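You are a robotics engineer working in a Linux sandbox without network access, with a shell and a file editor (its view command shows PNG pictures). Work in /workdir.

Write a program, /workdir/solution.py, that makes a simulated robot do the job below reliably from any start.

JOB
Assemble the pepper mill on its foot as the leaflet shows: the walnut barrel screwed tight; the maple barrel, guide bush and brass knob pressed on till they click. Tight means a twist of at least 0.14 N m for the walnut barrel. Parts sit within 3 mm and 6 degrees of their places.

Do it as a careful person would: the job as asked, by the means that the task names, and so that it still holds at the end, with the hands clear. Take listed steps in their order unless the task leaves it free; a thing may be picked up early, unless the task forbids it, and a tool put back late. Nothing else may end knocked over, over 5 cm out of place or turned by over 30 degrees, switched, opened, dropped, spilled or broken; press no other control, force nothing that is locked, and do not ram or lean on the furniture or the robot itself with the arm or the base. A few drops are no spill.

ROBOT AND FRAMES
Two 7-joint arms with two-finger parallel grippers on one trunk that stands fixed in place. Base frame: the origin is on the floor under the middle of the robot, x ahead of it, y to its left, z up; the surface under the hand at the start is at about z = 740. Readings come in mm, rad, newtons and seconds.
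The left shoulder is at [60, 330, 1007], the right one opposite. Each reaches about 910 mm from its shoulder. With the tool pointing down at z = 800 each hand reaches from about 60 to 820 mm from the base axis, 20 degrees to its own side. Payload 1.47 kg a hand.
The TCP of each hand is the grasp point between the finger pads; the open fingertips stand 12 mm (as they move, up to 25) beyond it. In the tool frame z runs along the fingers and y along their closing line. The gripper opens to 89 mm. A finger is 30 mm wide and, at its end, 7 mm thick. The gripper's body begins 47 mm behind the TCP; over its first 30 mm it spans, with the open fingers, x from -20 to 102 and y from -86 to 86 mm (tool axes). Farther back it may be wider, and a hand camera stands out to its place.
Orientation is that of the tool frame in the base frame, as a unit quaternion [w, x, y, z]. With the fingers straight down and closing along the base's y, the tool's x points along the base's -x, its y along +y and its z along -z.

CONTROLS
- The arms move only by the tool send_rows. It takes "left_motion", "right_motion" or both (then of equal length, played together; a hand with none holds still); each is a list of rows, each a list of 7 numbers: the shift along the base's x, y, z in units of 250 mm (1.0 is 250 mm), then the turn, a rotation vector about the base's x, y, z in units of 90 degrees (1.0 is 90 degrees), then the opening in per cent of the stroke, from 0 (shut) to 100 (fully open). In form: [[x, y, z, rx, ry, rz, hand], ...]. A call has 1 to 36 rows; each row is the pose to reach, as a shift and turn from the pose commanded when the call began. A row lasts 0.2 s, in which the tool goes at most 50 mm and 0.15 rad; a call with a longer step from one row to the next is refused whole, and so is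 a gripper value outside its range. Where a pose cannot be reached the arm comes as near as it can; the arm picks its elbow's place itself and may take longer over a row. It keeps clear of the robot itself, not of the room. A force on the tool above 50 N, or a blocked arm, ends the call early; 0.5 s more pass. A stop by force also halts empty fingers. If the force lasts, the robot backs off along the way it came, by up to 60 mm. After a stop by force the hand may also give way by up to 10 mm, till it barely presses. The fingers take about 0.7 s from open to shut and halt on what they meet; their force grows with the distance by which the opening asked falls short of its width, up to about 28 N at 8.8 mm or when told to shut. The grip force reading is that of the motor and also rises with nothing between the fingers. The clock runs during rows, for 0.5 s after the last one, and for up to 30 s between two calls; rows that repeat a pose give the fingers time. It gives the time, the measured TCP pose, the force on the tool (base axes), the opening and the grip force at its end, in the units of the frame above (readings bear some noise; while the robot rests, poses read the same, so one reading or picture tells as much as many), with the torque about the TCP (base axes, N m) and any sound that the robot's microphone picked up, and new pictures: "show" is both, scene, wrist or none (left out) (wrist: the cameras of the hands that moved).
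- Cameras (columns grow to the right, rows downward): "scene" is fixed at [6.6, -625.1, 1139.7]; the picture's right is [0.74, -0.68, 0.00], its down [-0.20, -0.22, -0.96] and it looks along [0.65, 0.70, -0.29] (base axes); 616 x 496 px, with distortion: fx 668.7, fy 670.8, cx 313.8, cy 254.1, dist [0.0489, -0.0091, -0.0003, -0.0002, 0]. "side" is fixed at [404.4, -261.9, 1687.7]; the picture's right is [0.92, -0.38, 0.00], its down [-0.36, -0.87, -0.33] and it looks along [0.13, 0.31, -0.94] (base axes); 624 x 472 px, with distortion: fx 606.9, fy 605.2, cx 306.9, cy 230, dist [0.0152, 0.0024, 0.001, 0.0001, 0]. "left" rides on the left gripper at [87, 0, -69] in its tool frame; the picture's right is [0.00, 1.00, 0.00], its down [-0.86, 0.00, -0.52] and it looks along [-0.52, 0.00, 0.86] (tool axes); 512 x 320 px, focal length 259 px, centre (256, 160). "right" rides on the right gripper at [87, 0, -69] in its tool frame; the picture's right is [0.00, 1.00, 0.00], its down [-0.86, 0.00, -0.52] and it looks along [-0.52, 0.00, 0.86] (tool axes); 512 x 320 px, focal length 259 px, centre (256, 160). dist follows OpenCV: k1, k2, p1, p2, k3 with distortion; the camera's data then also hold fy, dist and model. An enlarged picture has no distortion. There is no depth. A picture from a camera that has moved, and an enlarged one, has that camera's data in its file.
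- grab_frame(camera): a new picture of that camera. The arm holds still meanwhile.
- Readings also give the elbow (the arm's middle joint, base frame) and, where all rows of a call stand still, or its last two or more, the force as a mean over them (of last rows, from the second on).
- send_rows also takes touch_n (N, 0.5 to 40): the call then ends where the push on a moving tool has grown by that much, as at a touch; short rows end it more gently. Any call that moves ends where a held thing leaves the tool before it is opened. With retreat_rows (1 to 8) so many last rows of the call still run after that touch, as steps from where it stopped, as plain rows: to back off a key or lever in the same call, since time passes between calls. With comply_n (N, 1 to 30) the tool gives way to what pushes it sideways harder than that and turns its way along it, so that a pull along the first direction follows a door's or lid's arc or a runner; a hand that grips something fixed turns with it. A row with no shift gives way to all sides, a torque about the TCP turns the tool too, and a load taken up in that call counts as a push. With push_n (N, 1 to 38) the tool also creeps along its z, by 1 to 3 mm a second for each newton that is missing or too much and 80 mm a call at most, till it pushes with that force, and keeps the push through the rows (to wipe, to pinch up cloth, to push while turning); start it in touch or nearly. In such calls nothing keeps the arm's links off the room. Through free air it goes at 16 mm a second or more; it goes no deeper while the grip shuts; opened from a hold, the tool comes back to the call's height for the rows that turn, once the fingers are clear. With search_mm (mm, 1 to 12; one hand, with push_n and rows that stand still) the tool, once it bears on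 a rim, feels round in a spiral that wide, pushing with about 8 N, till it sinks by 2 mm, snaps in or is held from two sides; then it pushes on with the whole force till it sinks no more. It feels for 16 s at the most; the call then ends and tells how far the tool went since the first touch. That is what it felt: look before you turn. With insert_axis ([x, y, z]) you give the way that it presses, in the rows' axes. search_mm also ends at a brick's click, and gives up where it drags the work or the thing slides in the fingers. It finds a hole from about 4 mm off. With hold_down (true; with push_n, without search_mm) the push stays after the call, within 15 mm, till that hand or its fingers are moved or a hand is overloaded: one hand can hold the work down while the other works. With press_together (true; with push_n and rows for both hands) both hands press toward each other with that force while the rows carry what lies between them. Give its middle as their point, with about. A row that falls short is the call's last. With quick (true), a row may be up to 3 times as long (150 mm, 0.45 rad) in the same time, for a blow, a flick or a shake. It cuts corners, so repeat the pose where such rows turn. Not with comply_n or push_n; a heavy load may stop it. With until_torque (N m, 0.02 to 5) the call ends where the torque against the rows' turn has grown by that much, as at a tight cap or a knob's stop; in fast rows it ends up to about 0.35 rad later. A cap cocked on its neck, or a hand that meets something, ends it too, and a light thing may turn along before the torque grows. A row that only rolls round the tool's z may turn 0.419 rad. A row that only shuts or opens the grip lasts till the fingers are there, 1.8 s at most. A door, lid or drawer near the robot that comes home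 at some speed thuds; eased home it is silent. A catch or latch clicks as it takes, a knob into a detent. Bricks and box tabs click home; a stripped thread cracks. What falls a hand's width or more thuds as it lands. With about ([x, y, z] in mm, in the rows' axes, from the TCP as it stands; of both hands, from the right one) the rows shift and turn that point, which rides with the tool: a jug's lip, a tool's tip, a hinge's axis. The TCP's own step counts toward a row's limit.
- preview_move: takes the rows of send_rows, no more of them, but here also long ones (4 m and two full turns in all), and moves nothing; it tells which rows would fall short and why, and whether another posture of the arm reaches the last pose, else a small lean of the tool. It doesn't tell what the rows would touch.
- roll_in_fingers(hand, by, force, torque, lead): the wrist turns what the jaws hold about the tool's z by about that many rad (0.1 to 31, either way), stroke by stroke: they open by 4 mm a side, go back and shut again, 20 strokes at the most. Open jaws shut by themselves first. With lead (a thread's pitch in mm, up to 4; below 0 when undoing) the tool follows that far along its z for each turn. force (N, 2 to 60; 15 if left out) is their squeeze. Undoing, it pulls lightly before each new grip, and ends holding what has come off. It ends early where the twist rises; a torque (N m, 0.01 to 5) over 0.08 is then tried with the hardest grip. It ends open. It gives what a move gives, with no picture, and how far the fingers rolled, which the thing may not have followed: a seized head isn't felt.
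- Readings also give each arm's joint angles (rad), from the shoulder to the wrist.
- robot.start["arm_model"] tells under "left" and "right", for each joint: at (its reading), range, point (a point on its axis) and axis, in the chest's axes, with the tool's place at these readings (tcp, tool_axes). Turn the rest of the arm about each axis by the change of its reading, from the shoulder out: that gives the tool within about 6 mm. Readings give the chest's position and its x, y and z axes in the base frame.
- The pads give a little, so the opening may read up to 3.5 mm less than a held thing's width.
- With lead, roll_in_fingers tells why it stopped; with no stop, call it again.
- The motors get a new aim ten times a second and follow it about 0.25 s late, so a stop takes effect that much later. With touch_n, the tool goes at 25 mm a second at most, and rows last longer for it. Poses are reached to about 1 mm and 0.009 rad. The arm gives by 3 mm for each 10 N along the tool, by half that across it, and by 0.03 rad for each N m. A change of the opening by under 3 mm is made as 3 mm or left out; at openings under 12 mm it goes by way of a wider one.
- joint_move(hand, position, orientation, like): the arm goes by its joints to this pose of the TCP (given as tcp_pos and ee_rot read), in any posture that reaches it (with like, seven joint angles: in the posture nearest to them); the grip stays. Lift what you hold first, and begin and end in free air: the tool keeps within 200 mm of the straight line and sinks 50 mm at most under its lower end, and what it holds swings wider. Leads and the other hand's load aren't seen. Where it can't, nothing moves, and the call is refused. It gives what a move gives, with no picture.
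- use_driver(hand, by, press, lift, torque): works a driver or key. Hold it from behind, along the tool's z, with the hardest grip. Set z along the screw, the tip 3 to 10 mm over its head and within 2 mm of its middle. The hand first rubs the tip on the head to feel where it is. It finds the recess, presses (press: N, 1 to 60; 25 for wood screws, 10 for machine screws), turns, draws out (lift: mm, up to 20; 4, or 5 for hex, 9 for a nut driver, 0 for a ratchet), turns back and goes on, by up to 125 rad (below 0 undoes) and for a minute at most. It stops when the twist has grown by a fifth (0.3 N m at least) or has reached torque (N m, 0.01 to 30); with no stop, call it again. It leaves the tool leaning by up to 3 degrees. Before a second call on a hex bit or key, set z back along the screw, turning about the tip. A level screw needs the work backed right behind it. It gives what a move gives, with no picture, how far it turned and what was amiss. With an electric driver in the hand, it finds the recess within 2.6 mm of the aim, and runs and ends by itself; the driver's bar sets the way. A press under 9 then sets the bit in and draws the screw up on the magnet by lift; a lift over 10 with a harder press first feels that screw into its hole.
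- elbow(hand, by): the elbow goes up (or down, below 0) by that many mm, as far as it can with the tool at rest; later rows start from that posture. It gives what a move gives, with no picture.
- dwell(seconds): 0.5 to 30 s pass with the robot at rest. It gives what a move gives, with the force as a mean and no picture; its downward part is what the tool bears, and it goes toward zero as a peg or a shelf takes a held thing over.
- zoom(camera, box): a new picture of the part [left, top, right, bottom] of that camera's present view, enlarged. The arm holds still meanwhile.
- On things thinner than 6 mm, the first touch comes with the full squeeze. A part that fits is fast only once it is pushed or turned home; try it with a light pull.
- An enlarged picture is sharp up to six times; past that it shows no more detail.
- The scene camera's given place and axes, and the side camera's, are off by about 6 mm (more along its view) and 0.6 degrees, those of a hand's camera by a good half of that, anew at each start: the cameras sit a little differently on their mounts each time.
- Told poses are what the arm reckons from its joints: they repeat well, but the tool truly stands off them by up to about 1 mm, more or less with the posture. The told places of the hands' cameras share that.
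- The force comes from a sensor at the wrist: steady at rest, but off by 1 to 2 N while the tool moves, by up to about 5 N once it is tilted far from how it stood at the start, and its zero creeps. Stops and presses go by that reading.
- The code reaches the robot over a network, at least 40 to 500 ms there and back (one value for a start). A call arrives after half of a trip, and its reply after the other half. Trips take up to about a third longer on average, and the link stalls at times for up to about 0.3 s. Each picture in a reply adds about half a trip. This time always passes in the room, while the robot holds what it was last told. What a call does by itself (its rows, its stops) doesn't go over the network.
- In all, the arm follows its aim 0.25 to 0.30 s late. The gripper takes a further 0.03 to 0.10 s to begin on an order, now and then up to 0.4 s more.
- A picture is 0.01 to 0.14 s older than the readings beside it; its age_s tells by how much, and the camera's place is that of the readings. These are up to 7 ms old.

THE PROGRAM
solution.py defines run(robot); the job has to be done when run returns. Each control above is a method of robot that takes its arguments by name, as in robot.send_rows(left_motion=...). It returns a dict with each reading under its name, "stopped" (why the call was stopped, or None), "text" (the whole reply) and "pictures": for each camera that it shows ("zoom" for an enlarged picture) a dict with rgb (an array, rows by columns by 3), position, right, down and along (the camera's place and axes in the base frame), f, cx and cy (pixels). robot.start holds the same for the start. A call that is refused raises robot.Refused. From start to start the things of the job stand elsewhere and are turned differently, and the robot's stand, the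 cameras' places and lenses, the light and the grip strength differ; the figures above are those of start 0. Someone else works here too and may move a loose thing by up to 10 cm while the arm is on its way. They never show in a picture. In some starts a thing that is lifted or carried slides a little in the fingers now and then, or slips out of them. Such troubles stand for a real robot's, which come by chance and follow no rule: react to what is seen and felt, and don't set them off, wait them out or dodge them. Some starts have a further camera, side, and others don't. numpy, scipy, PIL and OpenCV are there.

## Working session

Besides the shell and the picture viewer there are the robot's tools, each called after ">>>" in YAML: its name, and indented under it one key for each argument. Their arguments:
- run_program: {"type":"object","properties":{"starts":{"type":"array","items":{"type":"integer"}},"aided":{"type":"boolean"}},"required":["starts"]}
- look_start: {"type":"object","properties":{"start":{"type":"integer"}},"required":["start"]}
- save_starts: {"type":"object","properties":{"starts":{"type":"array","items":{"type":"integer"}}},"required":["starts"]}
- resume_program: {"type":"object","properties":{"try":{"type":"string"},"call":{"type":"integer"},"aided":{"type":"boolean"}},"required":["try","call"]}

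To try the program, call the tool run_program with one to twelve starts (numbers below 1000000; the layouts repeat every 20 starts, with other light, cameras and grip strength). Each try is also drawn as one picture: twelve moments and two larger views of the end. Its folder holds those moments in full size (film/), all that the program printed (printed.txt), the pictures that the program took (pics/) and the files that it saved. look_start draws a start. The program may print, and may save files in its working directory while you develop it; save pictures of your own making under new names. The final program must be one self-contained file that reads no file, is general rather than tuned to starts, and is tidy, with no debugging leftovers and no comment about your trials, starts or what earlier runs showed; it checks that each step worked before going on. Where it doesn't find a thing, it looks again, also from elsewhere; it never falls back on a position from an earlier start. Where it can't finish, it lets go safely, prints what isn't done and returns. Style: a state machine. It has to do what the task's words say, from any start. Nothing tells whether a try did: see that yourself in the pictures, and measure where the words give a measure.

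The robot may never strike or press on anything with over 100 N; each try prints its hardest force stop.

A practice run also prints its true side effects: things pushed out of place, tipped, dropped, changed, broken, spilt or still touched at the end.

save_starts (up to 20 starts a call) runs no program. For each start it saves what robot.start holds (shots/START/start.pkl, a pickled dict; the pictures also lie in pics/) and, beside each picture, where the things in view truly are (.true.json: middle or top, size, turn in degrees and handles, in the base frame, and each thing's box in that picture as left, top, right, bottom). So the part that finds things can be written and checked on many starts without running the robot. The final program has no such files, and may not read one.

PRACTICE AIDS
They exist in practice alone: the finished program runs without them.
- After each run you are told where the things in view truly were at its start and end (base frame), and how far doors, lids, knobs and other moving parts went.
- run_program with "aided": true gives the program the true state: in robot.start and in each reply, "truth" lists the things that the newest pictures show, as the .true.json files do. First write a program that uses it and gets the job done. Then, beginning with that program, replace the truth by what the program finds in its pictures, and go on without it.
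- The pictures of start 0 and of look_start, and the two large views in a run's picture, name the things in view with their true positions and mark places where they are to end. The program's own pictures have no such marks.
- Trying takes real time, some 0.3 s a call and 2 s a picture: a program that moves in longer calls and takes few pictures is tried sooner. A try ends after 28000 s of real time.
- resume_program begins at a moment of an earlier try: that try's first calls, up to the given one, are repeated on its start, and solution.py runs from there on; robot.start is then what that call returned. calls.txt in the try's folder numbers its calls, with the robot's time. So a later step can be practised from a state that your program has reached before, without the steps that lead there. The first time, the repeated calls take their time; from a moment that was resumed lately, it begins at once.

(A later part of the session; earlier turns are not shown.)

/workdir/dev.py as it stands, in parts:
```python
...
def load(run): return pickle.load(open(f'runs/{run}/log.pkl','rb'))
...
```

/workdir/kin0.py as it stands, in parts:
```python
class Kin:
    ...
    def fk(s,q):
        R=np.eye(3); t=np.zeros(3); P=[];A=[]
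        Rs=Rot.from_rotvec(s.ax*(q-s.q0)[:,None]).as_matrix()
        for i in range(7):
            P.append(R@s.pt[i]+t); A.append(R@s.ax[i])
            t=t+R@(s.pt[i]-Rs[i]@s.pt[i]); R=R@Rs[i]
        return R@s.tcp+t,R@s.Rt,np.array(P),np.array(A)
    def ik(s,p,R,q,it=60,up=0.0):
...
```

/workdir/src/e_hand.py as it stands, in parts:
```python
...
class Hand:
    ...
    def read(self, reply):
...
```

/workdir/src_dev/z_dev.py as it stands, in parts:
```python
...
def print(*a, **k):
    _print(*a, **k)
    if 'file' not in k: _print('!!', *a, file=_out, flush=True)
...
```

```bash
cd /workdir && cat > calls.py <<'EOF'
import pickle, sys, numpy as np
from scipy.spatial.transform import Rotation as R
np.set_printoptions(precision=2, suppress=True, linewidth=220)
start, log = pickle.load(open('runs/%s/replies.pkl' % sys.argv[1], 'rb'))
for j in range(int(sys.argv[2]) - 1, min(int(sys.argv[3]), len(log))):
    m, kw, r = log[j]
    if not isinstance(r, dict): print(j + 1, m, 'REFUSED', r[:150]); continue
    side = 'left' if 'left_motion' in kw or kw.get('hand') == 'left' or kw.get('camera') == 'left' else 'right'
    if m == 'zoom': print(j + 1, 'zoom', side); continue
    rot = R.from_quat(np.roll(r[side + '_ee_rot'], -1)).as_matrix(); y = rot[:, 1]
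    az = np.degrees(np.arctan2(-y[0], y[1])); tilt = np.degrees(np.arccos(-rot[2, 2]))
    odd = [l[:110] for l in (r.get('text') or '').split('\n') if l and not l.startswith(('left_', 'right_', 'time', 'chest'))]
    print(j + 1, m[:5], side[0], np.array(r[side + '_tcp_pos']).round(), 'az %.0f tilt %.0f' % (az, tilt), np.array(r[side + '_joint angles']), 'el', np.array(r[side + '_elbow']).round(), odd if len(sys.argv) > 4 else '')
EOF
python3 calls.py 020_start16 134 149 x | cut -c1-330; python3 calls.py 020_start19 286 297 x| cut -c1-330; grep -A3 "#147\|#171" runs/020_start16/trace.txt | head -12 | cut -c1-600; sed -n '/== pick walnut/,/#147/p' runs/020_start16/trace.txt | cut -c1-250
```

```text
134 send_ l [ 421.  263. 1028.] az 34 tilt 37 [ 0.89 -0.69 -0.33  2.57 -0.91  1.15 -1.57] el [ -20.  456. 1265.] ["left joints allow a turn about the tool's z of: [1.571, -5.934]"]
135 send_ r [ 606. -119.  968.] az -11 tilt 37 [ 1.26  0.16 -0.85  2.12 -0.61  0.46 -2.01] el [ 122. -265. 1291.] ["right joints allow a turn about the tool's z of: [6.283, -1.047]"]
136 zoom right
137 send_ r [ 672. -136.  892.] az -11 tilt 37 [ 0.96  0.48 -0.67  2.   -0.34  0.23 -2.2 ] el [ 185. -208. 1248.] ["right joints allow a turn about the tool's z of: [6.283, -1.222]"]
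138 zoom right
139 send_ r [ 672. -136.  892.] az -11 tilt 37 [ 0.96  0.48 -0.67  2.   -0.34  0.23 -2.2 ] el [ 184. -208. 1248.] ["right joints allow a turn about the tool's z of: [6.283, -1.222]"]
140 send_ r [ 633. -128.  944.] az -11 tilt 37 [ 1.15  0.28 -0.79  2.08 -0.48  0.36 -2.1 ] el [ 142. -239. 1278.] ["right joints allow a turn about the tool's z of: [6.283, -1.047]"]
141 send_ r [ 633. -128.  966.] az -11 tilt 37 [ 1.15  0.24 -0.79  2.06 -0.49  0.41 -2.12] el [ 137. -250. 1283.] ["right joints allow a turn about the tool's z of: [6.283, -1.047]"]
142 send_ r [ 546. -147. 1030.] az 0 tilt 0 [ 0.93  0.17 -0.62  1.69  0.11  1.32 -2.86] el [ 139. -275. 1289.] ["right joints allow a turn about the tool's z of: [6.283, -0.175]"]
143 zoom right
144 send_ r [ 420. -338. 1030.] az -46 tilt 37 [ 0.67 -0.72 -0.3   2.58 -0.89  1.16 -1.58] el [ -51. -439. 1261.] ["right joints allow a turn about the tool's z of: [6.109, -1.571]"]
145 send_ l [ 546.   72. 1028.] az 0 tilt 0 [ 1.07  0.31 -0.7   1.55  0.2   1.36 -2.78] el [ 151.  234. 1274.] ["left joints allow a turn about the tool's z of: [0.349, -6.283]"]
146 zoom left
147 send_ l [ 614. -101.  989.] az 33 tilt 24 [ 0.92  1.12 -0.64  0.38  0.15  1.64 -1.93] el [ 255.  124. 1097.] ['left hand out of reach, approached as far as the arm can: row 9 (row 9: the arm is stretched; short by 28.0 mm', "left joints allow a turn about the tool's z of: [1.047, -5.061]"]
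148 send_ l [ 614. -101.  989.] az 32 tilt 24 [ 0.93  1.12 -0.64  0.38  0.15  1.64 -1.94] el [ 255.  124. 1097.] ['left hand out of reach, approached as far as the arm can: row 1 (row 1: the arm is stretched; short by 7.0 mm ', "left joints allow a turn about the tool's z of: [1.222, -5.061]"]
149 send_ l [ 613. -102.  989.] az 33 tilt 24 [ 0.92  1.12 -0.64  0.37  0.15  1.65 -1.93] el [ 255.  124. 1096.] ['left hand out of reach, approached as far as the arm can: row 1 (row 1: the arm is stretched; short by 7.0 mm ', "left joints allow a turn about the tool's z of: [1.222, -5.061]"]
286 zoom left
287 send_ l [713. 187. 806.] az 33 tilt 37 [ 2.85 -0.88 -2.32  1.66 -1.55  0.99 -1.29] el [ 309.  365. 1167.] ["left joints allow a turn about the tool's z of: [1.745, -4.363]"]
288 zoom left
289 send_ l [715. 189. 803.] az 33 tilt 37 [ 2.85 -0.88 -2.33  1.66 -1.56  0.98 -1.29] el [ 309.  366. 1165.] ["left joints allow a turn about the tool's z of: [1.745, -4.363]"]
290 send_ l [715. 189. 803.] az 33 tilt 37 [ 2.85 -0.88 -2.32  1.66 -1.56  0.98 -1.29] el [ 309.  366. 1165.] ["left joints allow a turn about the tool's z of: [1.745, -4.363]"]
291 send_ l [715. 189. 818.] az 33 tilt 37 [ 2.83 -0.86 -2.3   1.66 -1.53  1.   -1.32] el [ 305.  368. 1172.] ["left joints allow a turn about the tool's z of: [1.745, -4.363]"]
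292 send_ l [714. 189. 988.] az 33 tilt 37 [ 2.74 -0.63 -2.12  1.57 -1.25  1.15 -1.6 ] el [ 258.  365. 1227.] ["left joints allow a turn about the tool's z of: [1.396, -4.712]"]
293 send_ l [560.  40. 996.] az 18 tilt 37 [ 2.68 -0.36 -1.85  1.94 -1.11  1.06 -1.51] el [ 187.  336. 1276.] ["left joints allow a turn about the tool's z of: [1.571, -4.538]"]
294 zoom left
295 send_ l [591. -60. 997.] az 17 tilt 37 [ 3.06 -1.02 -1.61  1.5  -1.67  1.66 -1.45] el [ 315.  298. 1158.] ['left hand out of reach, approached as far as the arm can: row 6 (row 6: joint 1 at its end (1 is at the should', "left joints allow a turn about the tool's z of: [1.571, -4.538]"]
296 send_ l [593. -60. 997.] az 17 tilt 37 [ 3.06 -1.02 -1.61  1.5  -1.67  1.66 -1.46] el [ 315.  297. 1157.] ['left hand out of reach, approached as far as the arm can: row 1 (row 1: joint 1 at its end (1 is at the should', "left joints allow a turn about the tool's z of: [1.571, -4.538]"]
297 send_ l [593. -59. 996.] az 17 tilt 37 [ 3.06 -1.04 -1.59  1.5  -1.69  1.68 -1.46] el [ 317.  298. 1153.] ['left hand out of reach, approached as far as the arm can: row 1 (row 1: joint 1 at its end (1 is at the should', "left joints allow a turn about the tool's z of: [1.571, -4.538]"]
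    #147 send_rows ['left hand out of reach, approached as far as the arm can: row 9 (row 9: the arm is stretched; short by 28.0 mm and 0.105 rad)']
    #148 send_rows ['left hand out of reach, approached as far as the arm can: row 1 (row 1: the arm is stretched; short by 7.0 mm and 0.017 rad)']
    #149 send_rows ['left hand out of reach, approached as far as the arm can: row 1 (row 1: the arm is stretched; short by 7.0 mm and 0.017 rad)']
    #150 send_rows ['left hand out of reach, approached as far as the arm can: row 1 (row 1: the arm is stretched; short by 7.0 mm and 0.017 rad)']
--
    #171 send_rows ['the left forearm leant on something, up to 103 N', 'hardest press of base, trunk or arm so far: 103 N', 'stops so far: 1', 'stopped in row 17 (left hand): the arm was blocked (forearm on something outside); the commanded pose is now the measured one']
!! The hands are not clear: something is in the way of the left hand
!! Not done: walnut barrel, purple band, maple barrel, guide bush, domed head, steel collar, brass knob
!! calls 171 robot time 307.9
== pick walnut  #132 t=242
  #136 see walnut [ 716.99 -144.1   754.66] lean [-0.2  0. ] d [-1.18 -2.6   0.66] share 0.86 TRUE [718.0, -145.0] z[754.0, 823.0] t0
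        -> [ 717.39 -144.19  754.29]
  #138 see walnut [ 717.8  -140.49  754.6 ] lean [0.  0.1] d [0.41 3.7  0.31] share 0.20 TRUE [728.0, -116.0] z[754.0, 823.0] t0
!! Setback: the walnut barrel is not where it should be
== recover walnut  #138 t=256
  #139 grip right asked 66 opening 66.0 pos [ 670.53 -135.14  892.06]
== survey walnut  #140 t=260
  #143 survey {'head': (0.94, 656, -237), 'walnut': (0.78, 727, -114), 'bush': (0.79, 550, -235), 'band': (0.72, 546, -145), 'collar': (0.75, 627, -148), 'foot': (0.68, 670, -39)}
  #146 survey {'knob': (0.92, 620, 143), 'collar': (0.77, 628, -148), 'maple': (0.71, 710, 145), 'walnut': (0.69, 730, -117), 'foot': (0.67, 673, -41)}
== calibrate walnut  #146 t=274
== pick walnut  #146 t=274
    #147 send_rows ['left hand out of reach, approached as far as the arm can: row 9 (row 9: the arm is stretched; short by 28.0 mm and 0.105 rad)']
== pick walnut  #150 t=283
    #151 send_rows ['left hand out of reach, approached as far as the arm can: row 1 (row 1: the arm is stretched; short by 7.0 mm and 0.017 rad)']
    #152 send_rows ['left hand out of reach, approached as far as the arm can: row 1 (row 1: the arm is stretched; short by 7.0 mm and 0.017 rad)']
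    #153 send_rows ['left hand out of reach, approached as far as the arm can: row 1 (row 1: the arm is stretched; short by 7.0 mm and 0.017 rad)']
    #154 send_rows ['left hand out of reach, approached as far as the arm can: row 1 (row 1: the arm is stretched; short by 7.0 mm and 0.017 rad)']
!! Setback: the left hand cannot reach its place
== recover walnut  #154 t=287
== calibrate walnut  #154 t=287
== pick walnut  #154 t=287
    #155 send_rows ['left hand out of reach, approached as far as the arm can: row 1 (row 1: the arm is stretched; short by 7.0 mm and 0.017 rad)']
    #156 send_rows ['left hand out of reach, approached as far as the arm can: row 1 (row 1: the arm is stretched; short by 7.0 mm and 0.017 rad)']
    #157 send_rows ['left hand out of reach, approached as far as the arm can: row 1 (row 1: the arm is stretched; short by 7.0 mm and 0.017 rad)']
    #158 send_rows ['left hand out of reach, approached as far as the arm can: row 1 (row 1: the arm is stretched; short by 7.0 mm and 0.017 rad)']
!! Setback: the left hand cannot reach its place
== recover walnut  #158 t=291
== calibrate walnut  #158 t=291
== pick walnut  #158 t=291
    #159 send_rows ['left hand out of reach, approached as far as the arm can: row 1 (row 1: the arm is stretched; short by 6.0 mm and 0.017 rad)']
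    #160 send_rows ['left hand out of reach, approached as far as the arm can: row 1 (row 1: the arm is stretched; short by 7.0 mm and 0.017 rad)']
    #161 send_rows ['left hand out of reach, approached as far as the arm can: row 1 (row 1: the arm is stretched; short by 7.0 mm and 0.017 rad)']
    #162 send_rows ['left hand out of reach, approached as far as the arm can: row 1 (row 1: the arm is stretched; short by 7.0 mm and 0.017 rad)']
!! Setback: the left hand cannot reach its place
== recover walnut  #162 t=294
== calibrate walnut  #162 t=294
== pick walnut  #162 t=294
    #163 send_rows ['left hand out of reach, approached as far as the arm can: row 1 (row 1: the arm is stretched; short by 7.0 mm and 0.017 rad)']
    #164 send_rows ['left hand out of reach, approached as far as the arm can: row 1 (row 1: the arm is stretched; short by 6.0 mm and 0.017 rad)']
    #165 send_rows ['left hand out of reach, approached as far as the arm can: row 1 (row 1: the arm is stretched; short by 7.0 mm and 0.017 rad)']
    #166 send_rows ['left hand out of reach, approached as far as the arm can: row 1 (row 1: the arm is stretched; short by 7.0 mm and 0.017 rad)']
!! Setback: the left hand cannot reach its place
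== recover walnut  #166 t=298
== calibrate walnut  #166 t=298
== pick walnut  #166 t=298
    #167 send_rows ['left hand out of reach, approached as far as the arm can: row 1 (row 1: the arm is stretched; short by 7.0 mm and 0.017 rad)']
    #168 send_rows ['left hand out of reach, approached as far as the arm can: row 1 (row 1: the arm is stretched; short by 7.0 mm and 0.017 rad)']
    #169 send_rows ['left hand out of reach, approached as far as the arm can: row 1 (row 1: the arm is stretched; short by 10.0 mm and 0.035 rad)']
    #170 send_rows ['left hand out of reach, approached as far as the arm can: row 1 (row 1: the arm is stretched; short by 10.0 mm and 0.035 rad)']
!! Setback: the left hand cannot reach its place
== give_up walnut  #170 t=302
== recover walnut  #170 t=302
== finish walnut  #170 t=302
    #171 send_rows ['the left forearm leant on something, up to 103 N', 'hardest press of base, trunk or arm so far: 103 N', 'stops so far: 1', 'stopped in row 17 (left hand): the arm was blocked (forearm on something outside); the commanded pose is 
!! The hands are not clear: something is in the way of the left hand
!! Not done: walnut barrel, purple band, maple barrel, guide bush, domed head, steel collar, brass knob
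!! calls 171 robot time 307.9
```

```bash
cd /workdir && python3 calls.py 020_start16 160 171 | cut -c1-200; python3 calls.py 020_start19 1 300 | grep -n "joint" | cut -c1-200;  python3 calls.py 020_start19 268 286 | cut -c1-200; cat kin0.py
```

```text
160 send_ l [ 613. -106.  984.] az 34 tilt 25 [ 0.94  1.13 -0.64  0.39  0.14  1.63 -1.89] el [ 252.  120. 1095.] 
161 send_ l [ 613. -106.  983.] az 34 tilt 25 [ 0.93  1.13 -0.64  0.37  0.14  1.64 -1.89] el [ 254.  121. 1092.] 
162 send_ l [ 613. -107.  983.] az 35 tilt 25 [ 0.93  1.14 -0.64  0.37  0.14  1.63 -1.87] el [ 254.  121. 1092.] 
163 send_ l [ 613. -107.  983.] az 35 tilt 25 [ 0.93  1.14 -0.64  0.37  0.14  1.63 -1.87] el [ 254.  121. 1092.] 
164 send_ l [ 613. -108.  982.] az 35 tilt 25 [ 0.93  1.14 -0.64  0.37  0.14  1.63 -1.87] el [ 254.  120. 1091.] 
165 send_ l [ 613. -108.  982.] az 35 tilt 25 [ 0.93  1.14 -0.64  0.37  0.14  1.63 -1.87] el [ 254.  120. 1091.] 
166 send_ l [ 612. -108.  981.] az 35 tilt 26 [ 0.94  1.15 -0.64  0.36  0.13  1.64 -1.86] el [ 254.  120. 1090.] 
167 send_ l [ 612. -109.  981.] az 35 tilt 26 [ 0.94  1.15 -0.64  0.36  0.13  1.64 -1.86] el [ 254.  120. 1090.] 
168 send_ l [ 612. -110.  980.] az 36 tilt 26 [ 0.94  1.15 -0.64  0.36  0.13  1.63 -1.85] el [ 254.  119. 1088.] 
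169 send_ l [ 612. -110.  980.] az 36 tilt 26 [ 0.94  1.15 -0.64  0.36  0.13  1.63 -1.85] el [ 254.  119. 1089.] 
170 send_ l [ 612. -110.  978.] az 36 tilt 26 [ 0.93  1.17 -0.63  0.33  0.13  1.65 -1.84] el [ 256.  120. 1084.] 
171 send_ l [ 425.  249. 1031.] az 34 tilt 38 [ 1.32 -0.77 -0.59  2.52 -1.08  1.39 -1.43] el [  46.  505. 1247.] 
162:162 joint l [ 421.  310. 1030.] az -58 tilt 37 [-0.3  -0.59  0.01  2.53  0.7   1.13  1.55] el [ -54.  295. 1280.] 
163:163 joint r [ 420. -290. 1030.] az 61 tilt 37 [-0.26 -0.59  0.02  2.53  0.72  1.12  1.54] el [ -54. -298. 1280.] 
250:250 joint l [ 420.  310. 1030.] az 42 tilt 37 [ 1.13 -0.82 -0.55  2.56 -1.06  1.39 -1.45] el [   6.  508. 1239.] 
253:253 joint r [ 420. -291. 1029.] az -38 tilt 37 [ 0.59 -0.68 -0.15  2.6  -0.79  1.06 -1.66] el [ -56. -417. 1267.] 
268 send_ r [678.   8. 968.] az -17 tilt 37 [ 0.6   0.55  0.03  1.46 -0.72  0.84 -1.82] el [ 222. -217. 1230.] 
269 send_ r [678.   8. 879.] az -17 tilt 37 [ 0.61  0.66 -0.01  1.53 -0.82  0.69 -1.67] el [ 241. -203. 1206.] 
270 zoom right
271 send_ r [678.   8. 874.] az -17 tilt 37 [ 0.62  0.67 -0.02  1.53 -0.82  0.68 -1.66] el [ 242. -202. 1205.] 
272 send_ r [678.   8. 861.] az -17 tilt 37 [ 0.62  0.69 -0.02  1.53 -0.84  0.67 -1.64] el [ 245. -199. 1200.] 
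273 send_ r [678.   9. 850.] az -17 tilt 37 [ 0.62  0.71 -0.03  1.53 -0.85  0.65 -1.62] el [ 248. -197. 1196.] 
274 send_ r [678.   9. 848.] az -17 tilt 37 [ 0.62  0.71 -0.03  1.53 -0.85  0.65 -1.62] el [ 248. -196. 1195.] 
275 send_ r [640.  20. 900.] az -17 tilt 37 [ 0.66  0.55  0.    1.63 -0.83  0.73 -1.62] el [ 217. -208. 1229.] 
276 zoom right
277 send_ r [640.  20. 966.] az -17 tilt 37 [ 0.64  0.47  0.04  1.58 -0.76  0.84 -1.74] el [ 203. -221. 1244.] 
278 send_ r [ 558.  -99. 1030.] az 0 tilt 0 [ 0.26  0.25  0.21  1.56 -0.04  1.34 -2.68] el [ 175. -289. 1279.] 
279 zoom right
280 send_ r [ 419. -290. 1030.] az -38 tilt 37 [ 0.1  -0.71  0.25  2.63 -0.48  0.89 -1.9 ] el [ -93. -332. 1263.] 
281 send_ l [ 557.  121. 1029.] az 0 tilt 0 [ 2.56 -0.49 -1.88  1.58 -0.46  1.43 -2.43] el [ 214.  372. 1258.] 
282 zoom left
283 send_ l [624. 129. 968.] az 33 tilt 37 [ 2.77 -0.43 -2.1   1.84 -1.14  1.1  -1.41] el [ 213.  342. 1262.] 
284 zoom left
285 send_ l [680. 165. 858.] az 33 tilt 37 [ 2.81 -0.73 -2.23  1.77 -1.45  1.04 -1.3 ] el [ 281.  363. 1203.] 
286 zoom left
class Kin:
    def __init__(s,start,h):
        m=start['arm_model'][h]; s.h=h
        s.q0=np.array(m['at']); s.lim=np.array(m['range']); C=np.array(start['chest axes']).T; o=np.array(start['chest position'])
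        s.pt=np.array(m['point'])@C.T+o; s.ax=np.array(m['axis'])@C.T; s.ax/=np.linalg.norm(s.ax,axis=1)[:,None]
        s.tcp=C@m['tcp']+o; s.Rt=C@np.array(m['tool_axes']).T
    def fk(s,q):
        R=np.eye(3); t=np.zeros(3); P=[];A=[]
        Rs=Rot.from_rotvec(s.ax*(q-s.q0)[:,None]).as_matrix()
        for i in range(7):
            P.append(R@s.pt[i]+t); A.append(R@s.ax[i])
            t=t+R@(s.pt[i]-Rs[i]@s.pt[i]); R=R@Rs[i]
        return R@s.tcp+t,R@s.Rt,np.array(P),np.array(A)
    def ik(s,p,R,q,it=60,up=0.0):
        q=np.array(q,float)
        for k in range(it):
            t,Rq,P,A=s.fk(q)
            e=np.r_[(p-t)/300,Rot.from_matrix(R@Rq.T).as_rotvec()]
            J=np.vstack([np.cross(A,t-P).T/300,A.T])
            Ji=J.T@np.linalg.inv(J@J.T+1e-3*np.eye(6))
            dq=Ji@e
            if up and k<it-15:
                g=np.r_[np.cross(A[:3],P[3]-P[:3])[:,2]/300,np.zeros(4)]
                dq+=up*(g-Ji@(J@g))
            dq*=min(1,0.3/max(np.abs(dq).max(),1e-9)); q+=dq
            if np.linalg.norm(e)<1e-4 and not up: break
        return q,np.linalg.norm(e)/workdir/calls.py:11: RuntimeWarning: invalid value encountered in arccos
  az = np.degrees(np.arctan2(-y[0], y[1])); tilt = np.degrees(np.arccos(-rot[2, 2]))
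```

View /workdir/runs/020_start16/film.png

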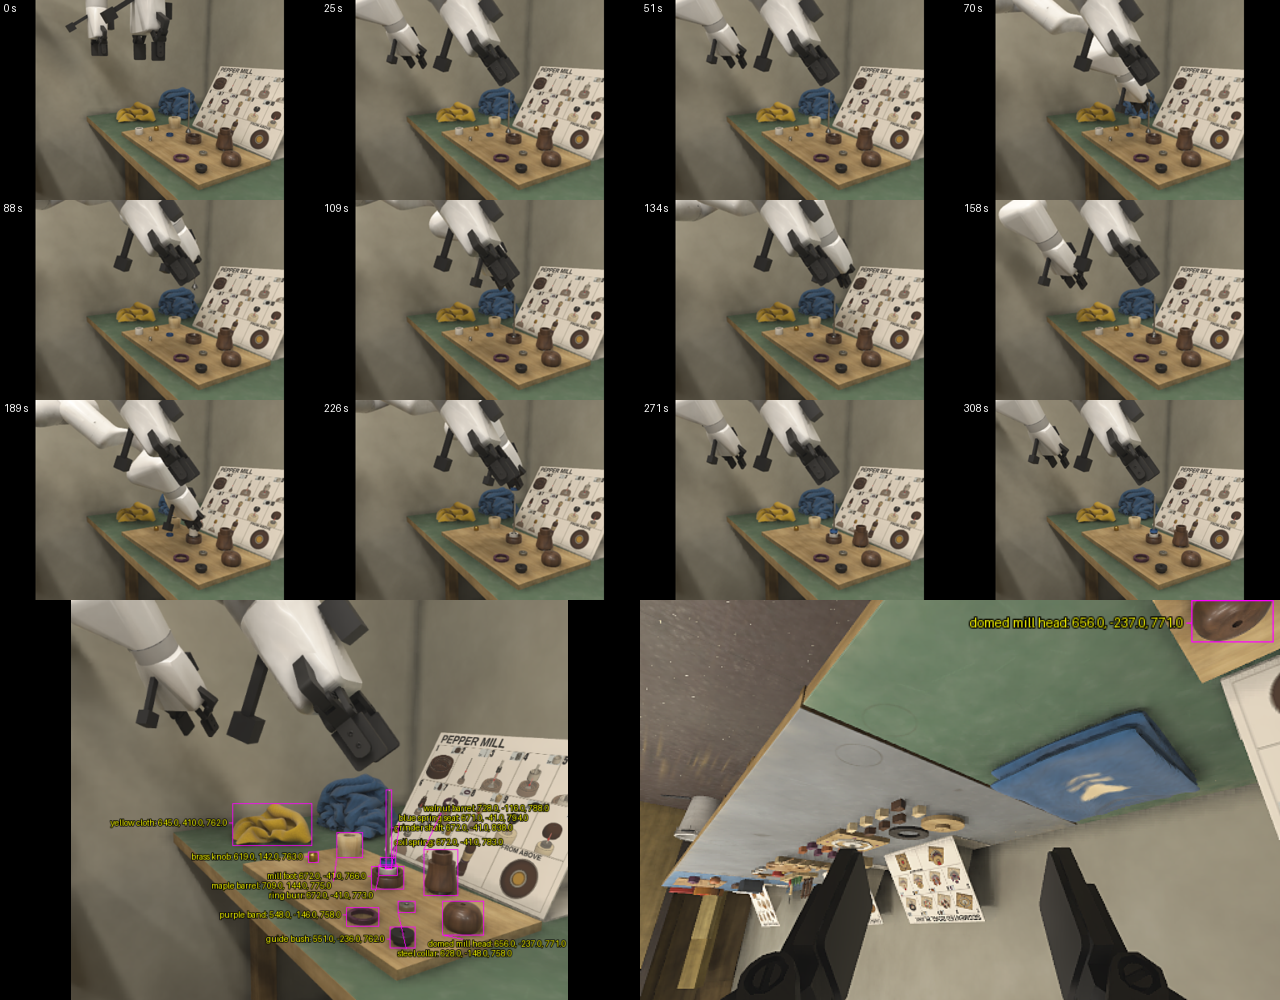

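```bash
cd /workdir && cat > elbows.py <<'EOF'
import pickle, sys, glob, numpy as np
np.set_printoptions(precision=2, suppress=True, linewidth=220)
for d in sorted(glob.glob('runs/%s*' % sys.argv[1])):
    try: start, log = pickle.load(open(d + '/replies.pkl', 'rb'))
    except Exception: continue
    out = []
    for side in ('left', 'right'):
        E = np.array([r[side + '_elbow'] for m, kw, r in log if isinstance(r, dict) and side + '_elbow' in r])
        J = np.array([r[side + '_joint angles'] for m, kw, r in log if isinstance(r, dict) and side + '_elbow' in r])
        out.append('%s start y %4.0f | max|y| %3.0f minx %4.0f minz %4.0f j1 %5.2f..%4.2f j7 %5.2f' % (side[0], start[side + '_elbow'][1], abs(E[:, 1]).max(), E[:, 0].min(), E[:, 2].min(), J[:, 0].min(), J[:, 0].max(), J[:, 6].min()))
    print(d[5:].ljust(12), '  ||  '.join(out))
EOF
python3 elbows.py 019; python3 elbows.py 020; python3 - <<'EOF'
import pickle, numpy as np
np.set_printoptions(precision=2, suppress=True, linewidth=220)
for s in range(20):
    st = pickle.load(open('/workdir/shots/%d/start.pkl' % s, 'rb'))
    print(s, np.array(st['left_tcp_pos']).round(), np.array(st['left_elbow']).round(), np.array(st['left_joint angles']), np.array(st['right_tcp_pos']).round(), np.array(st['right_elbow']).round(), st['chest position'])
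print(st['arm_model']['left']['range'])
EOF
```

```text
019_start4   l start y  417 | max|y| 505 minx -116 minz 1214 j1 -0.36..1.30 j7 -2.70  ||  r start y -404 | max|y| 456 minx -137 minz 1221 j1 -0.34..1.12 j7 -2.42
019_start5   l start y  473 | max|y| 580 minx  -55 minz 1128 j1 -0.51..3.06 j7 -2.91  ||  r start y -349 | max|y| 434 minx  -67 minz 1069 j1 -0.10..0.94 j7 -2.67
019_start6   l start y  475 | max|y| 571 minx  -53 minz 1154 j1 -0.42..3.06 j7 -2.60  ||  r start y -321 | max|y| 374 minx  -91 minz 1172 j1 -0.30..0.66 j7 -2.62
019_start7   l start y  393 | max|y| 445 minx  -70 minz 1126 j1 -0.46..1.02 j7 -2.81  ||  r start y -393 | max|y| 494 minx  -55 minz 1117 j1 -0.27..1.29 j7 -2.82
019_start8   l start y  504 | max|y| 504 minx -131 minz 1146 j1 -0.42..3.01 j7 -2.73  ||  r start y -353 | max|y| 389 minx  -78 minz 1128 j1 -0.15..0.77 j7 -2.59
019_start9   l start y  399 | max|y| 453 minx  -75 minz 1229 j1 -0.63..1.02 j7 -2.83  ||  r start y -337 | max|y| 377 minx -106 minz 1165 j1 -0.29..0.72 j7 -2.40
020_start10  l start y  360 | max|y| 453 minx  -57 minz 1183 j1 -0.12..1.23 j7 -2.68  ||  r start y -416 | max|y| 422 minx  -89 minz 1193 j1 -0.42..1.06 j7 -2.81
020_start11  l start y  370 | max|y| 400 minx  -84 minz 1219 j1  0.19..1.01 j7 -2.70  ||  r start y -426 | max|y| 511 minx  -32 minz 1234 j1  0.87..1.65 j7 -2.81
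020_start12  l start y  464 | max|y| 468 minx  -66 minz 1216 j1  0.47..1.42 j7 -2.76  ||  r start y -413 | max|y| 504 minx -121 minz 1190 j1  0.99..2.62 j7 -2.80
020_start13  l start y  559 | max|y| 559 minx  -58 minz 1197 j1  0.58..2.60 j7 -2.76  ||  r start y -327 | max|y| 379 minx  -64 minz 1194 j1  0.34..0.71 j7 -2.52
020_start14  l start y  444 | max|y| 474 minx -117 minz 1223 j1 -0.35..1.14 j7 -2.44  ||  r start y -324 | max|y| 426 minx -162 minz 1205 j1 -1.25..0.80 j7 -2.51
020_start15  l start y  378 | max|y| 421 minx -106 minz 1223 j1 -0.24..0.92 j7 -2.71  ||  r start y -404 | max|y| 496 minx  -82 minz 1228 j1 -0.45..1.52 j7 -2.40
020_start16  l start y  375 | max|y| 505 minx  -55 minz 1084 j1  0.55..1.32 j7 -2.78  ||  r start y -438 | max|y| 493 minx  -51 minz 1238 j1  0.67..1.46 j7 -2.93
020_start17  l start y  376 | max|y| 440 minx  -58 minz 1193 j1 -0.13..1.04 j7 -2.71  ||  r start y -445 | max|y| 430 minx  -80 minz 1186 j1 -0.43..1.09 j7 -2.73
020_start18  l start y  485 | max|y| 535 minx  -92 minz 1201 j1 -0.56..1.57 j7 -2.37  ||  r start y -333 | max|y| 404 minx -158 minz 1209 j1 -1.34..0.78 j7 -2.53
020_start19  l start y  422 | max|y| 586 minx  -54 minz 1066 j1 -0.44..3.06 j7 -2.85  ||  r start y -338 | max|y| 420 minx  -93 minz 1091 j1 -0.26..0.81 j7 -2.74
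0 [ 376.  110. 1087.] [  44.  376. 1301.] [ 0.94 -0.33 -0.27  2.02 -0.09  1.44 -2.45] [ 407. -222. 1092.] [  68. -471. 1269.] [0.0, -0.2, 1007.1]
1 [ 400.  232. 1094.] [  44.  454. 1277.] [ 1.18 -0.56 -0.65  2.06 -0.33  1.55 -2.53] [ 447. -119. 1017.] [  78. -328. 1304.] [-0.2, 0.0, 1007.1]
2 [ 397.  236. 1093.] [  62.  485. 1261.] [ 1.35 -0.67 -0.74  2.07 -0.43  1.6  -2.43] [ 388.  -47. 1103.] [  63. -320. 1304.] [-0.2, 0.1, 1007.0]
3 [ 379.  264. 1087.] [  69.  532. 1225.] [ 1.44 -0.87 -0.75  2.13 -0.56  1.7  -2.33] [ 388.  -52. 1056.] [  60. -325. 1305.] [0.1, -0.1, 1007.1]
4 [ 456.  253. 1072.] [  63.  417. 1292.] [ 1.16 -0.39 -0.79  2.   -0.28  1.44 -2.7 ] [ 369. -132. 1078.] [  41. -404. 1295.] [0.1, 0.0, 1007.0]
5 [ 376.  270. 1103.] [  13.  473. 1264.] [ 1.06 -0.67 -0.58  2.12 -0.35  1.61 -2.57] [ 444. -132. 1056.] [  75. -349. 1304.] [-0.1, -0.1, 1007.1]
6 [ 414.  208. 1074.] [  86.  475. 1266.] [ 1.48 -0.62 -0.84  2.06 -0.45  1.53 -2.38] [ 450. -110. 1053.] [  78. -321. 1304.] [0.1, 0.1, 1007.1]
7 [ 396.  240. 1060.] [  -2.  393. 1291.] [ 0.62 -0.47 -0.29  2.2  -0.13  1.39 -2.75] [ 439. -146. 1008.] [  94. -393. 1296.] [-0.2, -0.1, 1007.0]
8 [ 385.  256. 1091.] [  53.  504. 1248.] [ 1.33 -0.75 -0.72  2.11 -0.47  1.63 -2.42] [ 381.  -92. 1102.] [  46. -353. 1304.] [0.1, 0.0, 1007.1]
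9 [461. 286. 995.] [  53.  399. 1297.] [ 0.93 -0.33 -0.74  2.2  -0.24  1.2  -2.83] [ 385.  -70. 1057.] [  52. -337. 1304.] [-0.1, -0.1, 1007.0]
10 [ 428.  175. 1040.] [  44.  360. 1303.] [ 0.69 -0.28 -0.26  2.11 -0.07  1.3  -2.68] [ 361. -150. 1085.] [  30. -416. 1290.] [0.1, -0.0, 1007.0]
11 [ 421.  193. 1026.] [  33.  370. 1301.] [ 0.67 -0.33 -0.27  2.19 -0.09  1.27 -2.7 ] [ 430. -172. 1078.] [  89. -426. 1287.] [-0.1, -0.0, 1007.0]
12 [ 389.  251. 1085.] [  25.  464. 1271.] [ 1.09 -0.62 -0.61  2.13 -0.34  1.54 -2.55] [ 434. -161. 1023.] [  90. -413. 1291.] [0.0, 0.0, 1007.1]
13 [ 352.  302. 1099.] [  54.  559. 1197.] [ 1.4  -1.01 -0.68  2.16 -0.59  1.83 -2.32] [ 387.  -56. 1099.] [  60. -327. 1305.] [-0.0, 0.0, 1006.9]
14 [ 345.  185. 1105.] [  15.  444. 1278.] [ 1.03 -0.58 -0.39  2.13 -0.21  1.56 -2.44] [ 447. -119.  997.] [  78. -324. 1304.] [0.1, -0.0, 1006.9]
15 [ 414.  208. 1037.] [  22.  378. 1298.] [ 0.67 -0.37 -0.28  2.19 -0.1   1.31 -2.71] [ 438. -149. 1065.] [  96. -404. 1293.] [-0.0, -0.0, 1007.0]
16 [ 416.  202. 1065.] [  25.  375. 1299.] [ 0.66 -0.36 -0.27  2.1  -0.09  1.38 -2.71] [ 426. -180. 1057.] [  87. -438. 1283.] [0.1, 0.1, 1007.0]
17 [ 415.  206. 1065.] [  23.  376. 1299.] [ 0.66 -0.37 -0.27  2.11 -0.1   1.39 -2.71] [ 345. -185. 1105.] [  17. -445. 1278.] [0.1, -0.1, 1007.1]
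18 [ 410.  215. 1023.] [  80.  485. 1260.] [ 1.44 -0.65 -0.87  2.22 -0.49  1.4  -2.37] [ 386.  -68. 1100.] [  54. -333. 1305.] [0.1, -0.1, 1007.1]
19 [ 360.  153. 1093.] [  34.  422. 1289.] [ 1.07 -0.48 -0.41  2.09 -0.18  1.5  -2.42] [ 445. -126. 1048.] [  74. -338. 1304.] [-0.0, -0.1, 1007.0]
[[-3.05433, 3.05433], [-2.02458, 2.05949], [-3.05433, 3.05433], [-0.05236, 3.15905], [-3.05433, 3.05433], [-1.65806, 3.10669], [-3.05433, 3.05433]]
```

```bash
cd /workdir && cat > ctl.py <<'EOF'
import pickle, sys, numpy as np
from scipy.spatial.transform import Rotation as Rot
exec(open('kin0.py').read())
np.set_printoptions(precision=2, suppress=True, linewidth=220)
def swivel(K, q):
    t, R, P, A = K.fk(q)
    sh, el, wr = P[1], P[3], P[5]
    u = (wr - sh) / np.linalg.norm(wr - sh); e = el - sh; e -= u * (e @ u); up = np.array([0, 0, 1.]) - u * u[2]; up /= np.linalg.norm(up)
    return np.degrees(np.arctan2(e @ np.cross(up, u), e @ up)) * (1 if K.h == 'left' else -1)
def follow(K, q, p1, R1, n=12):
    p0, R0, _, _ = K.fk(q); w = Rot.from_matrix(R1 @ R0.T).as_rotvec()
    for s in np.arange(1, n + 1) / n:
        q, e = K.ik(p0 + s * (p1 - p0), Rot.from_rotvec(s * w).as_matrix() @ R0, q, it=8)
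    return q
if __name__ == '__main__':
    start, log = pickle.load(open('runs/%s/replies.pkl' % sys.argv[1], 'rb'))
    side = sys.argv[2]; K = Kin(start, side); q = np.array(start[side + '_joint angles'])
    for i, (m, kw, r) in enumerate(log[:int(sys.argv[3])]):
        if not isinstance(r, dict) or side + '_elbow' not in r: continue
        q1 = np.array(r[side + '_joint angles'])
        if m == 'send_rows' and abs(q1 - q).max() > 0.25:
            p1, R1, _, _ = K.fk(q1); qs = follow(K, q, p1, R1)
            print(i + 1, p1.round(), q1, 'sim', qs[:3], 'swivel %.0f -> %.0f sim %.0f' % (swivel(K, q), swivel(K, q1), swivel(K, qs)))
        q = q1
EOF
python3 ctl.py 020_start19 left 300
```

```text
4 [468.  39. 964.] [ 1.09  0.12 -0.49  1.92  0.06  1.12 -2.57] sim [ 1.11  0.12 -0.52] swivel 17 -> -4 sim -4
6 [ 420.  310. 1029.] [ 0.73 -0.71 -0.29  2.59 -0.88  1.15 -1.58] sim [ 0.75 -0.71 -0.3 ] swivel -4 -> 16 sim 17
12 [ 558.  120. 1030.] [ 0.96  0.26 -0.65  1.59  0.16  1.34 -2.85] sim [ 0.99  0.26 -0.68] swivel 16 -> -10 sim -11
14 [ 420.  310. 1029.] [ 0.77 -0.72 -0.32  2.58 -0.9   1.17 -1.58] sim [ 0.78 -0.72 -0.33] swivel -10 -> 17 sim 18
24 [ 528.    2. 1059.] [ 1.04  0.22 -0.44  1.58 -0.01  1.22 -2.52] sim [ 1.08  0.22 -0.49] swivel 17 -> -6 sim -7
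28 [583. -78. 984.] [ 1.    0.61 -0.45  1.24  0.16  1.19 -2.55] sim [ 1.    0.61 -0.45] swivel -9 -> -16 sim -15
32 [614.  46. 966.] [ 1.34  0.44 -0.84  1.81 -0.35  0.73 -1.85] sim [ 1.32  0.43 -0.81] swivel -13 -> -19 sim -18
34 [675.  76. 870.] [ 1.08  0.68 -0.7   1.74 -0.26  0.5  -1.91] sim [ 1.1   0.69 -0.72] swivel -19 -> -24 sim -25
41 [ 712.   95. 1007.] [ 0.98  0.56 -0.67  1.49 -0.22  0.78 -2.11] sim [ 0.99  0.57 -0.68] swivel -26 -> -21 sim -21
42 [ 547.   37. 1010.] [ 1.44  0.1  -0.76  2.   -0.67  0.8  -1.74] sim [ 1.44  0.1  -0.76] swivel -21 -> -5 sim -5
44 [ 589.  -96. 1010.] [ 1.29  0.57 -0.63  1.43 -0.3   0.94 -1.9 ] sim [ 1.29  0.57 -0.63] swivel -5 -> -20 sim -20
47 [665.   1. 843.] [ 1.09  0.77 -0.62  1.67 -0.28  0.45 -1.91] sim [ 1.1   0.77 -0.63] swivel -19 -> -24 sim -24
58 [441.  54. 968.] [ 1.76 -0.21 -0.86  2.31 -0.98  0.99 -1.34] sim [ 1.77 -0.22 -0.87] swivel -21 -> 10 sim 11
60 [504.  75. 838.] [ 1.56  0.34 -0.95  2.33 -0.83  0.36 -1.37] sim [ 1.57  0.35 -0.96] swivel 10 -> -16 sim -16
67 [544.  89. 970.] [ 1.47  0.03 -0.87  2.17 -0.8   0.7  -1.65] sim [ 1.48  0.03 -0.88] swivel -22 -> -1 sim -2
68 [662.  42. 979.] [ 1.15  0.49 -0.72  1.7  -0.27  0.65 -2.08] sim [ 1.15  0.49 -0.71] swivel -1 -> -19 sim -19
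70 [686. -35. 979.] [ 1.07  0.7  -0.61  1.34 -0.19  0.8  -2.08] sim [ 1.08  0.71 -0.63] swivel -19 -> -23 sim -23
88 [446. 127. 968.] [ 1.64 -0.37 -0.82  2.4  -1.05  1.11 -1.26] sim [ 1.66 -0.37 -0.83] swivel -21 -> 18 sim 18
90 [508. 161. 853.] [ 1.58  0.18 -1.1   2.42 -0.99  0.46 -1.27] sim [ 1.57  0.18 -1.09] swivel 18 -> -9 sim -9
92 [543. 178. 802.] [ 1.34  0.47 -0.97  2.36 -0.9   0.19 -1.29] sim [ 1.35  0.47 -0.98] swivel -9 -> -22 sim -22
97 [544. 179. 983.] [ 1.48 -0.17 -0.97  2.24 -0.97  0.85 -1.54] sim [ 1.5  -0.18 -0.98] swivel -20 -> 9 sim 10
98 [559.  41. 991.] [ 1.56  0.19 -0.94  2.   -0.57  0.72 -1.8 ] sim [ 1.54  0.19 -0.91] swivel 9 -> -9 sim -9
100 [601. -93. 991.] [ 1.33  0.64 -0.72  1.44 -0.22  0.88 -1.94] sim [ 1.34  0.64 -0.73] swivel -9 -> -24 sim -24
103 [675.   3. 824.] [ 1.12  0.85 -0.67  1.63 -0.15  0.41 -1.99] sim [ 1.12  0.85 -0.67] swivel -23 -> -28 sim -28
111 [529.  76. 967.] [ 1.68 -0.02 -1.06  2.22 -0.87  0.67 -1.65] sim [ 1.75 -0.03 -1.12] swivel -23 -> 1 sim 1
113 [596.  93. 838.] [ 1.28  0.53 -0.85  2.17 -0.46  0.16 -1.87] sim [ 1.27  0.52 -0.84] swivel 1 -> -22 sim -22
120 [636. 104. 969.] [ 1.13  0.28 -0.73  1.97 -0.47  0.49 -2.07] sim [ 1.14  0.29 -0.74] swivel -24 -> -11 sim -11
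121 [665.  42. 977.] [ 1.11  0.48 -0.68  1.69 -0.3   0.65 -2.07] sim [ 1.1   0.48 -0.65] swivel -11 -> -18 sim -17
123 [687. -35. 977.] [ 1.04  0.7  -0.57  1.32 -0.22  0.81 -2.07] sim [ 1.05  0.71 -0.59] swivel -18 -> -21 sim -22
136 [ 420.  310. 1029.] [ 1.19 -0.86 -0.58  2.56 -1.1   1.43 -1.43] sim [ 1.22 -0.87 -0.6 ] swivel -20 -> 37 sim 39
172 [646. 117. 968.] [-0.03  0.33  0.26  1.78  0.67  0.82  1.66] sim [-0.05  0.33  0.27] swivel -0 -> 5 sim 5
180 [683.  13. 858.] [0.11 0.98 0.32 1.04 0.41 1.19 1.4 ] sim [0.11 0.98 0.33] swivel 10 -> 15 sim 16
182 [676.  11. 859.] [0.34 0.59 0.16 1.77 0.72 0.25 2.06] sim [0.33 0.6  0.17] swivel 15 -> 5 sim 5
185 [683.  13. 859.] [0.1  0.98 0.34 1.04 0.4  1.18 1.41] sim [0.11 0.97 0.32] swivel 5 -> 16 sim 15
187 [677.  12. 858.] [0.33 0.6  0.17 1.76 0.7  0.25 2.08] sim [0.32 0.6  0.18] swivel 16 -> 5 sim 6
189 [683.  13. 858.] [0.11 0.97 0.33 1.04 0.41 1.18 1.4 ] sim [0.1  0.98 0.34] swivel 5 -> 15 sim 16
191 [676.  11. 858.] [0.31 0.6  0.2  1.77 0.69 0.23 2.08] sim [0.32 0.6  0.18] swivel 15 -> 6 sim 6
194 [682.  13. 857.] [0.1  0.98 0.34 1.05 0.39 1.17 1.41] sim [0.09 0.98 0.36] swivel 6 -> 16 sim 17
196 [677.  11. 858.] [0.33 0.6  0.17 1.77 0.7  0.24 2.08] sim [0.32 0.6  0.18] swivel 16 -> 6 sim 6
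199 [683.  13. 857.] [0.08 0.99 0.37 1.04 0.37 1.18 1.41] sim [0.1  0.98 0.35] swivel 6 -> 18 sim 16
201 [676.  11. 857.] [0.3  0.6  0.2  1.77 0.68 0.23 2.08] sim [0.3  0.6  0.21] swivel 18 -> 6 sim 7
204 [683.  13. 857.] [0.1  0.99 0.35 1.03 0.38 1.19 1.41] sim [0.09 0.99 0.36] swivel 6 -> 17 sim 17
206 [677.  11. 857.] [0.3  0.61 0.21 1.77 0.66 0.23 2.1 ] sim [0.31 0.6  0.19] swivel 17 -> 7 sim 6
208 [683.  14. 857.] [0.09 0.99 0.36 1.03 0.37 1.19 1.42] sim [0.08 0.99 0.38] swivel 7 -> 17 sim 18
210 [676.  12. 856.] [0.3  0.6  0.2  1.77 0.68 0.24 2.09] sim [0.29 0.6  0.21] swivel 17 -> 6 sim 7
213 [682.  12. 855.] [0.07 0.99 0.39 1.05 0.36 1.16 1.41] sim [0.08 0.98 0.37] swivel 6 -> 18 sim 18
215 [678.  13. 857.] [0.3  0.61 0.2  1.77 0.66 0.23 2.1 ] sim [0.29 0.61 0.21] swivel 18 -> 7 sim 7
218 [682.  12. 855.] [0.07 1.   0.4  1.03 0.34 1.18 1.43] sim [0.08 0.99 0.38] swivel 6 -> 19 sim 18
220 [676.  10. 855.] [0.29 0.61 0.21 1.77 0.65 0.22 2.11] sim [0.28 0.61 0.23] swivel 19 -> 7 sim 7
222 [683.  13. 856.] [0.08 0.99 0.38 1.03 0.36 1.18 1.42] sim [0.07 1.   0.4 ] swivel 7 -> 18 sim 19
224 [676.  11. 853.] [0.28 0.61 0.23 1.77 0.64 0.22 2.11] sim [0.29 0.61 0.22] swivel 18 -> 8 sim 7
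226 [682.  13. 854.] [0.07 0.99 0.39 1.05 0.35 1.16 1.42] sim [0.06 0.99 0.41] swivel 7 -> 19 sim 20
228 [676.  12. 855.] [0.27 0.61 0.24 1.77 0.62 0.22 2.12] sim [0.28 0.61 0.23] swivel 19 -> 8 sim 7
231 [682.  12. 854.] [0.07 0.99 0.4  1.05 0.34 1.16 1.43] sim [0.06 1.   0.42] swivel 8 -> 19 sim 20
233 [676.  12. 853.] [0.26 0.61 0.25 1.78 0.62 0.21 2.13] sim [0.27 0.61 0.24] swivel 19 -> 8 sim 8
235 [680.  13. 854.] [0.05 0.78 0.39 1.46 0.48 0.74 1.64] sim [0.04 0.78 0.4 ] swivel 8 -> 16 sim 16
249 [ 420.  310. 1029.] [-0.44 -0.6   0.12  2.53  0.77  1.16  1.49] sim [-0.44 -0.6   0.12] swivel 13 -> -5 sim -5
281 [ 557.  121. 1029.] [ 2.56 -0.49 -1.88  1.58 -0.46  1.43 -2.43] sim [ 2.57 -0.46 -1.92] swivel 34 -> 31 sim 29
283 [624. 128. 967.] [ 2.77 -0.43 -2.1   1.84 -1.14  1.1  -1.41] sim [ 2.85 -0.38 -2.21] swivel 31 -> 23 sim 18
285 [679. 165. 858.] [ 2.81 -0.73 -2.23  1.77 -1.45  1.04 -1.3 ] sim [ 2.85 -0.7  -2.3 ] swivel 23 -> 32 sim 29
292 [714. 189. 988.] [ 2.74 -0.63 -2.12  1.57 -1.25  1.15 -1.6 ] sim [ 2.74 -0.64 -2.12] swivel 34 -> 32 sim 32
293 [560.  39. 997.] [ 2.68 -0.36 -1.85  1.94 -1.11  1.06 -1.51] sim [ 2.68 -0.36 -1.84] swivel 32 -> 22 sim 22
295 [591. -61. 997.] [ 3.06 -1.02 -1.61  1.5  -1.67  1.66 -1.45] sim [ 3.19 -0.67 -2.07] swivel 22 -> 65 sim 35
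299 [561.  40. 997.] [ 2.63 -1.   -1.4   1.91 -1.62  1.64 -1.41] sim [ 2.63 -1.01 -1.39] swivel 67 -> 66 sim 66
```

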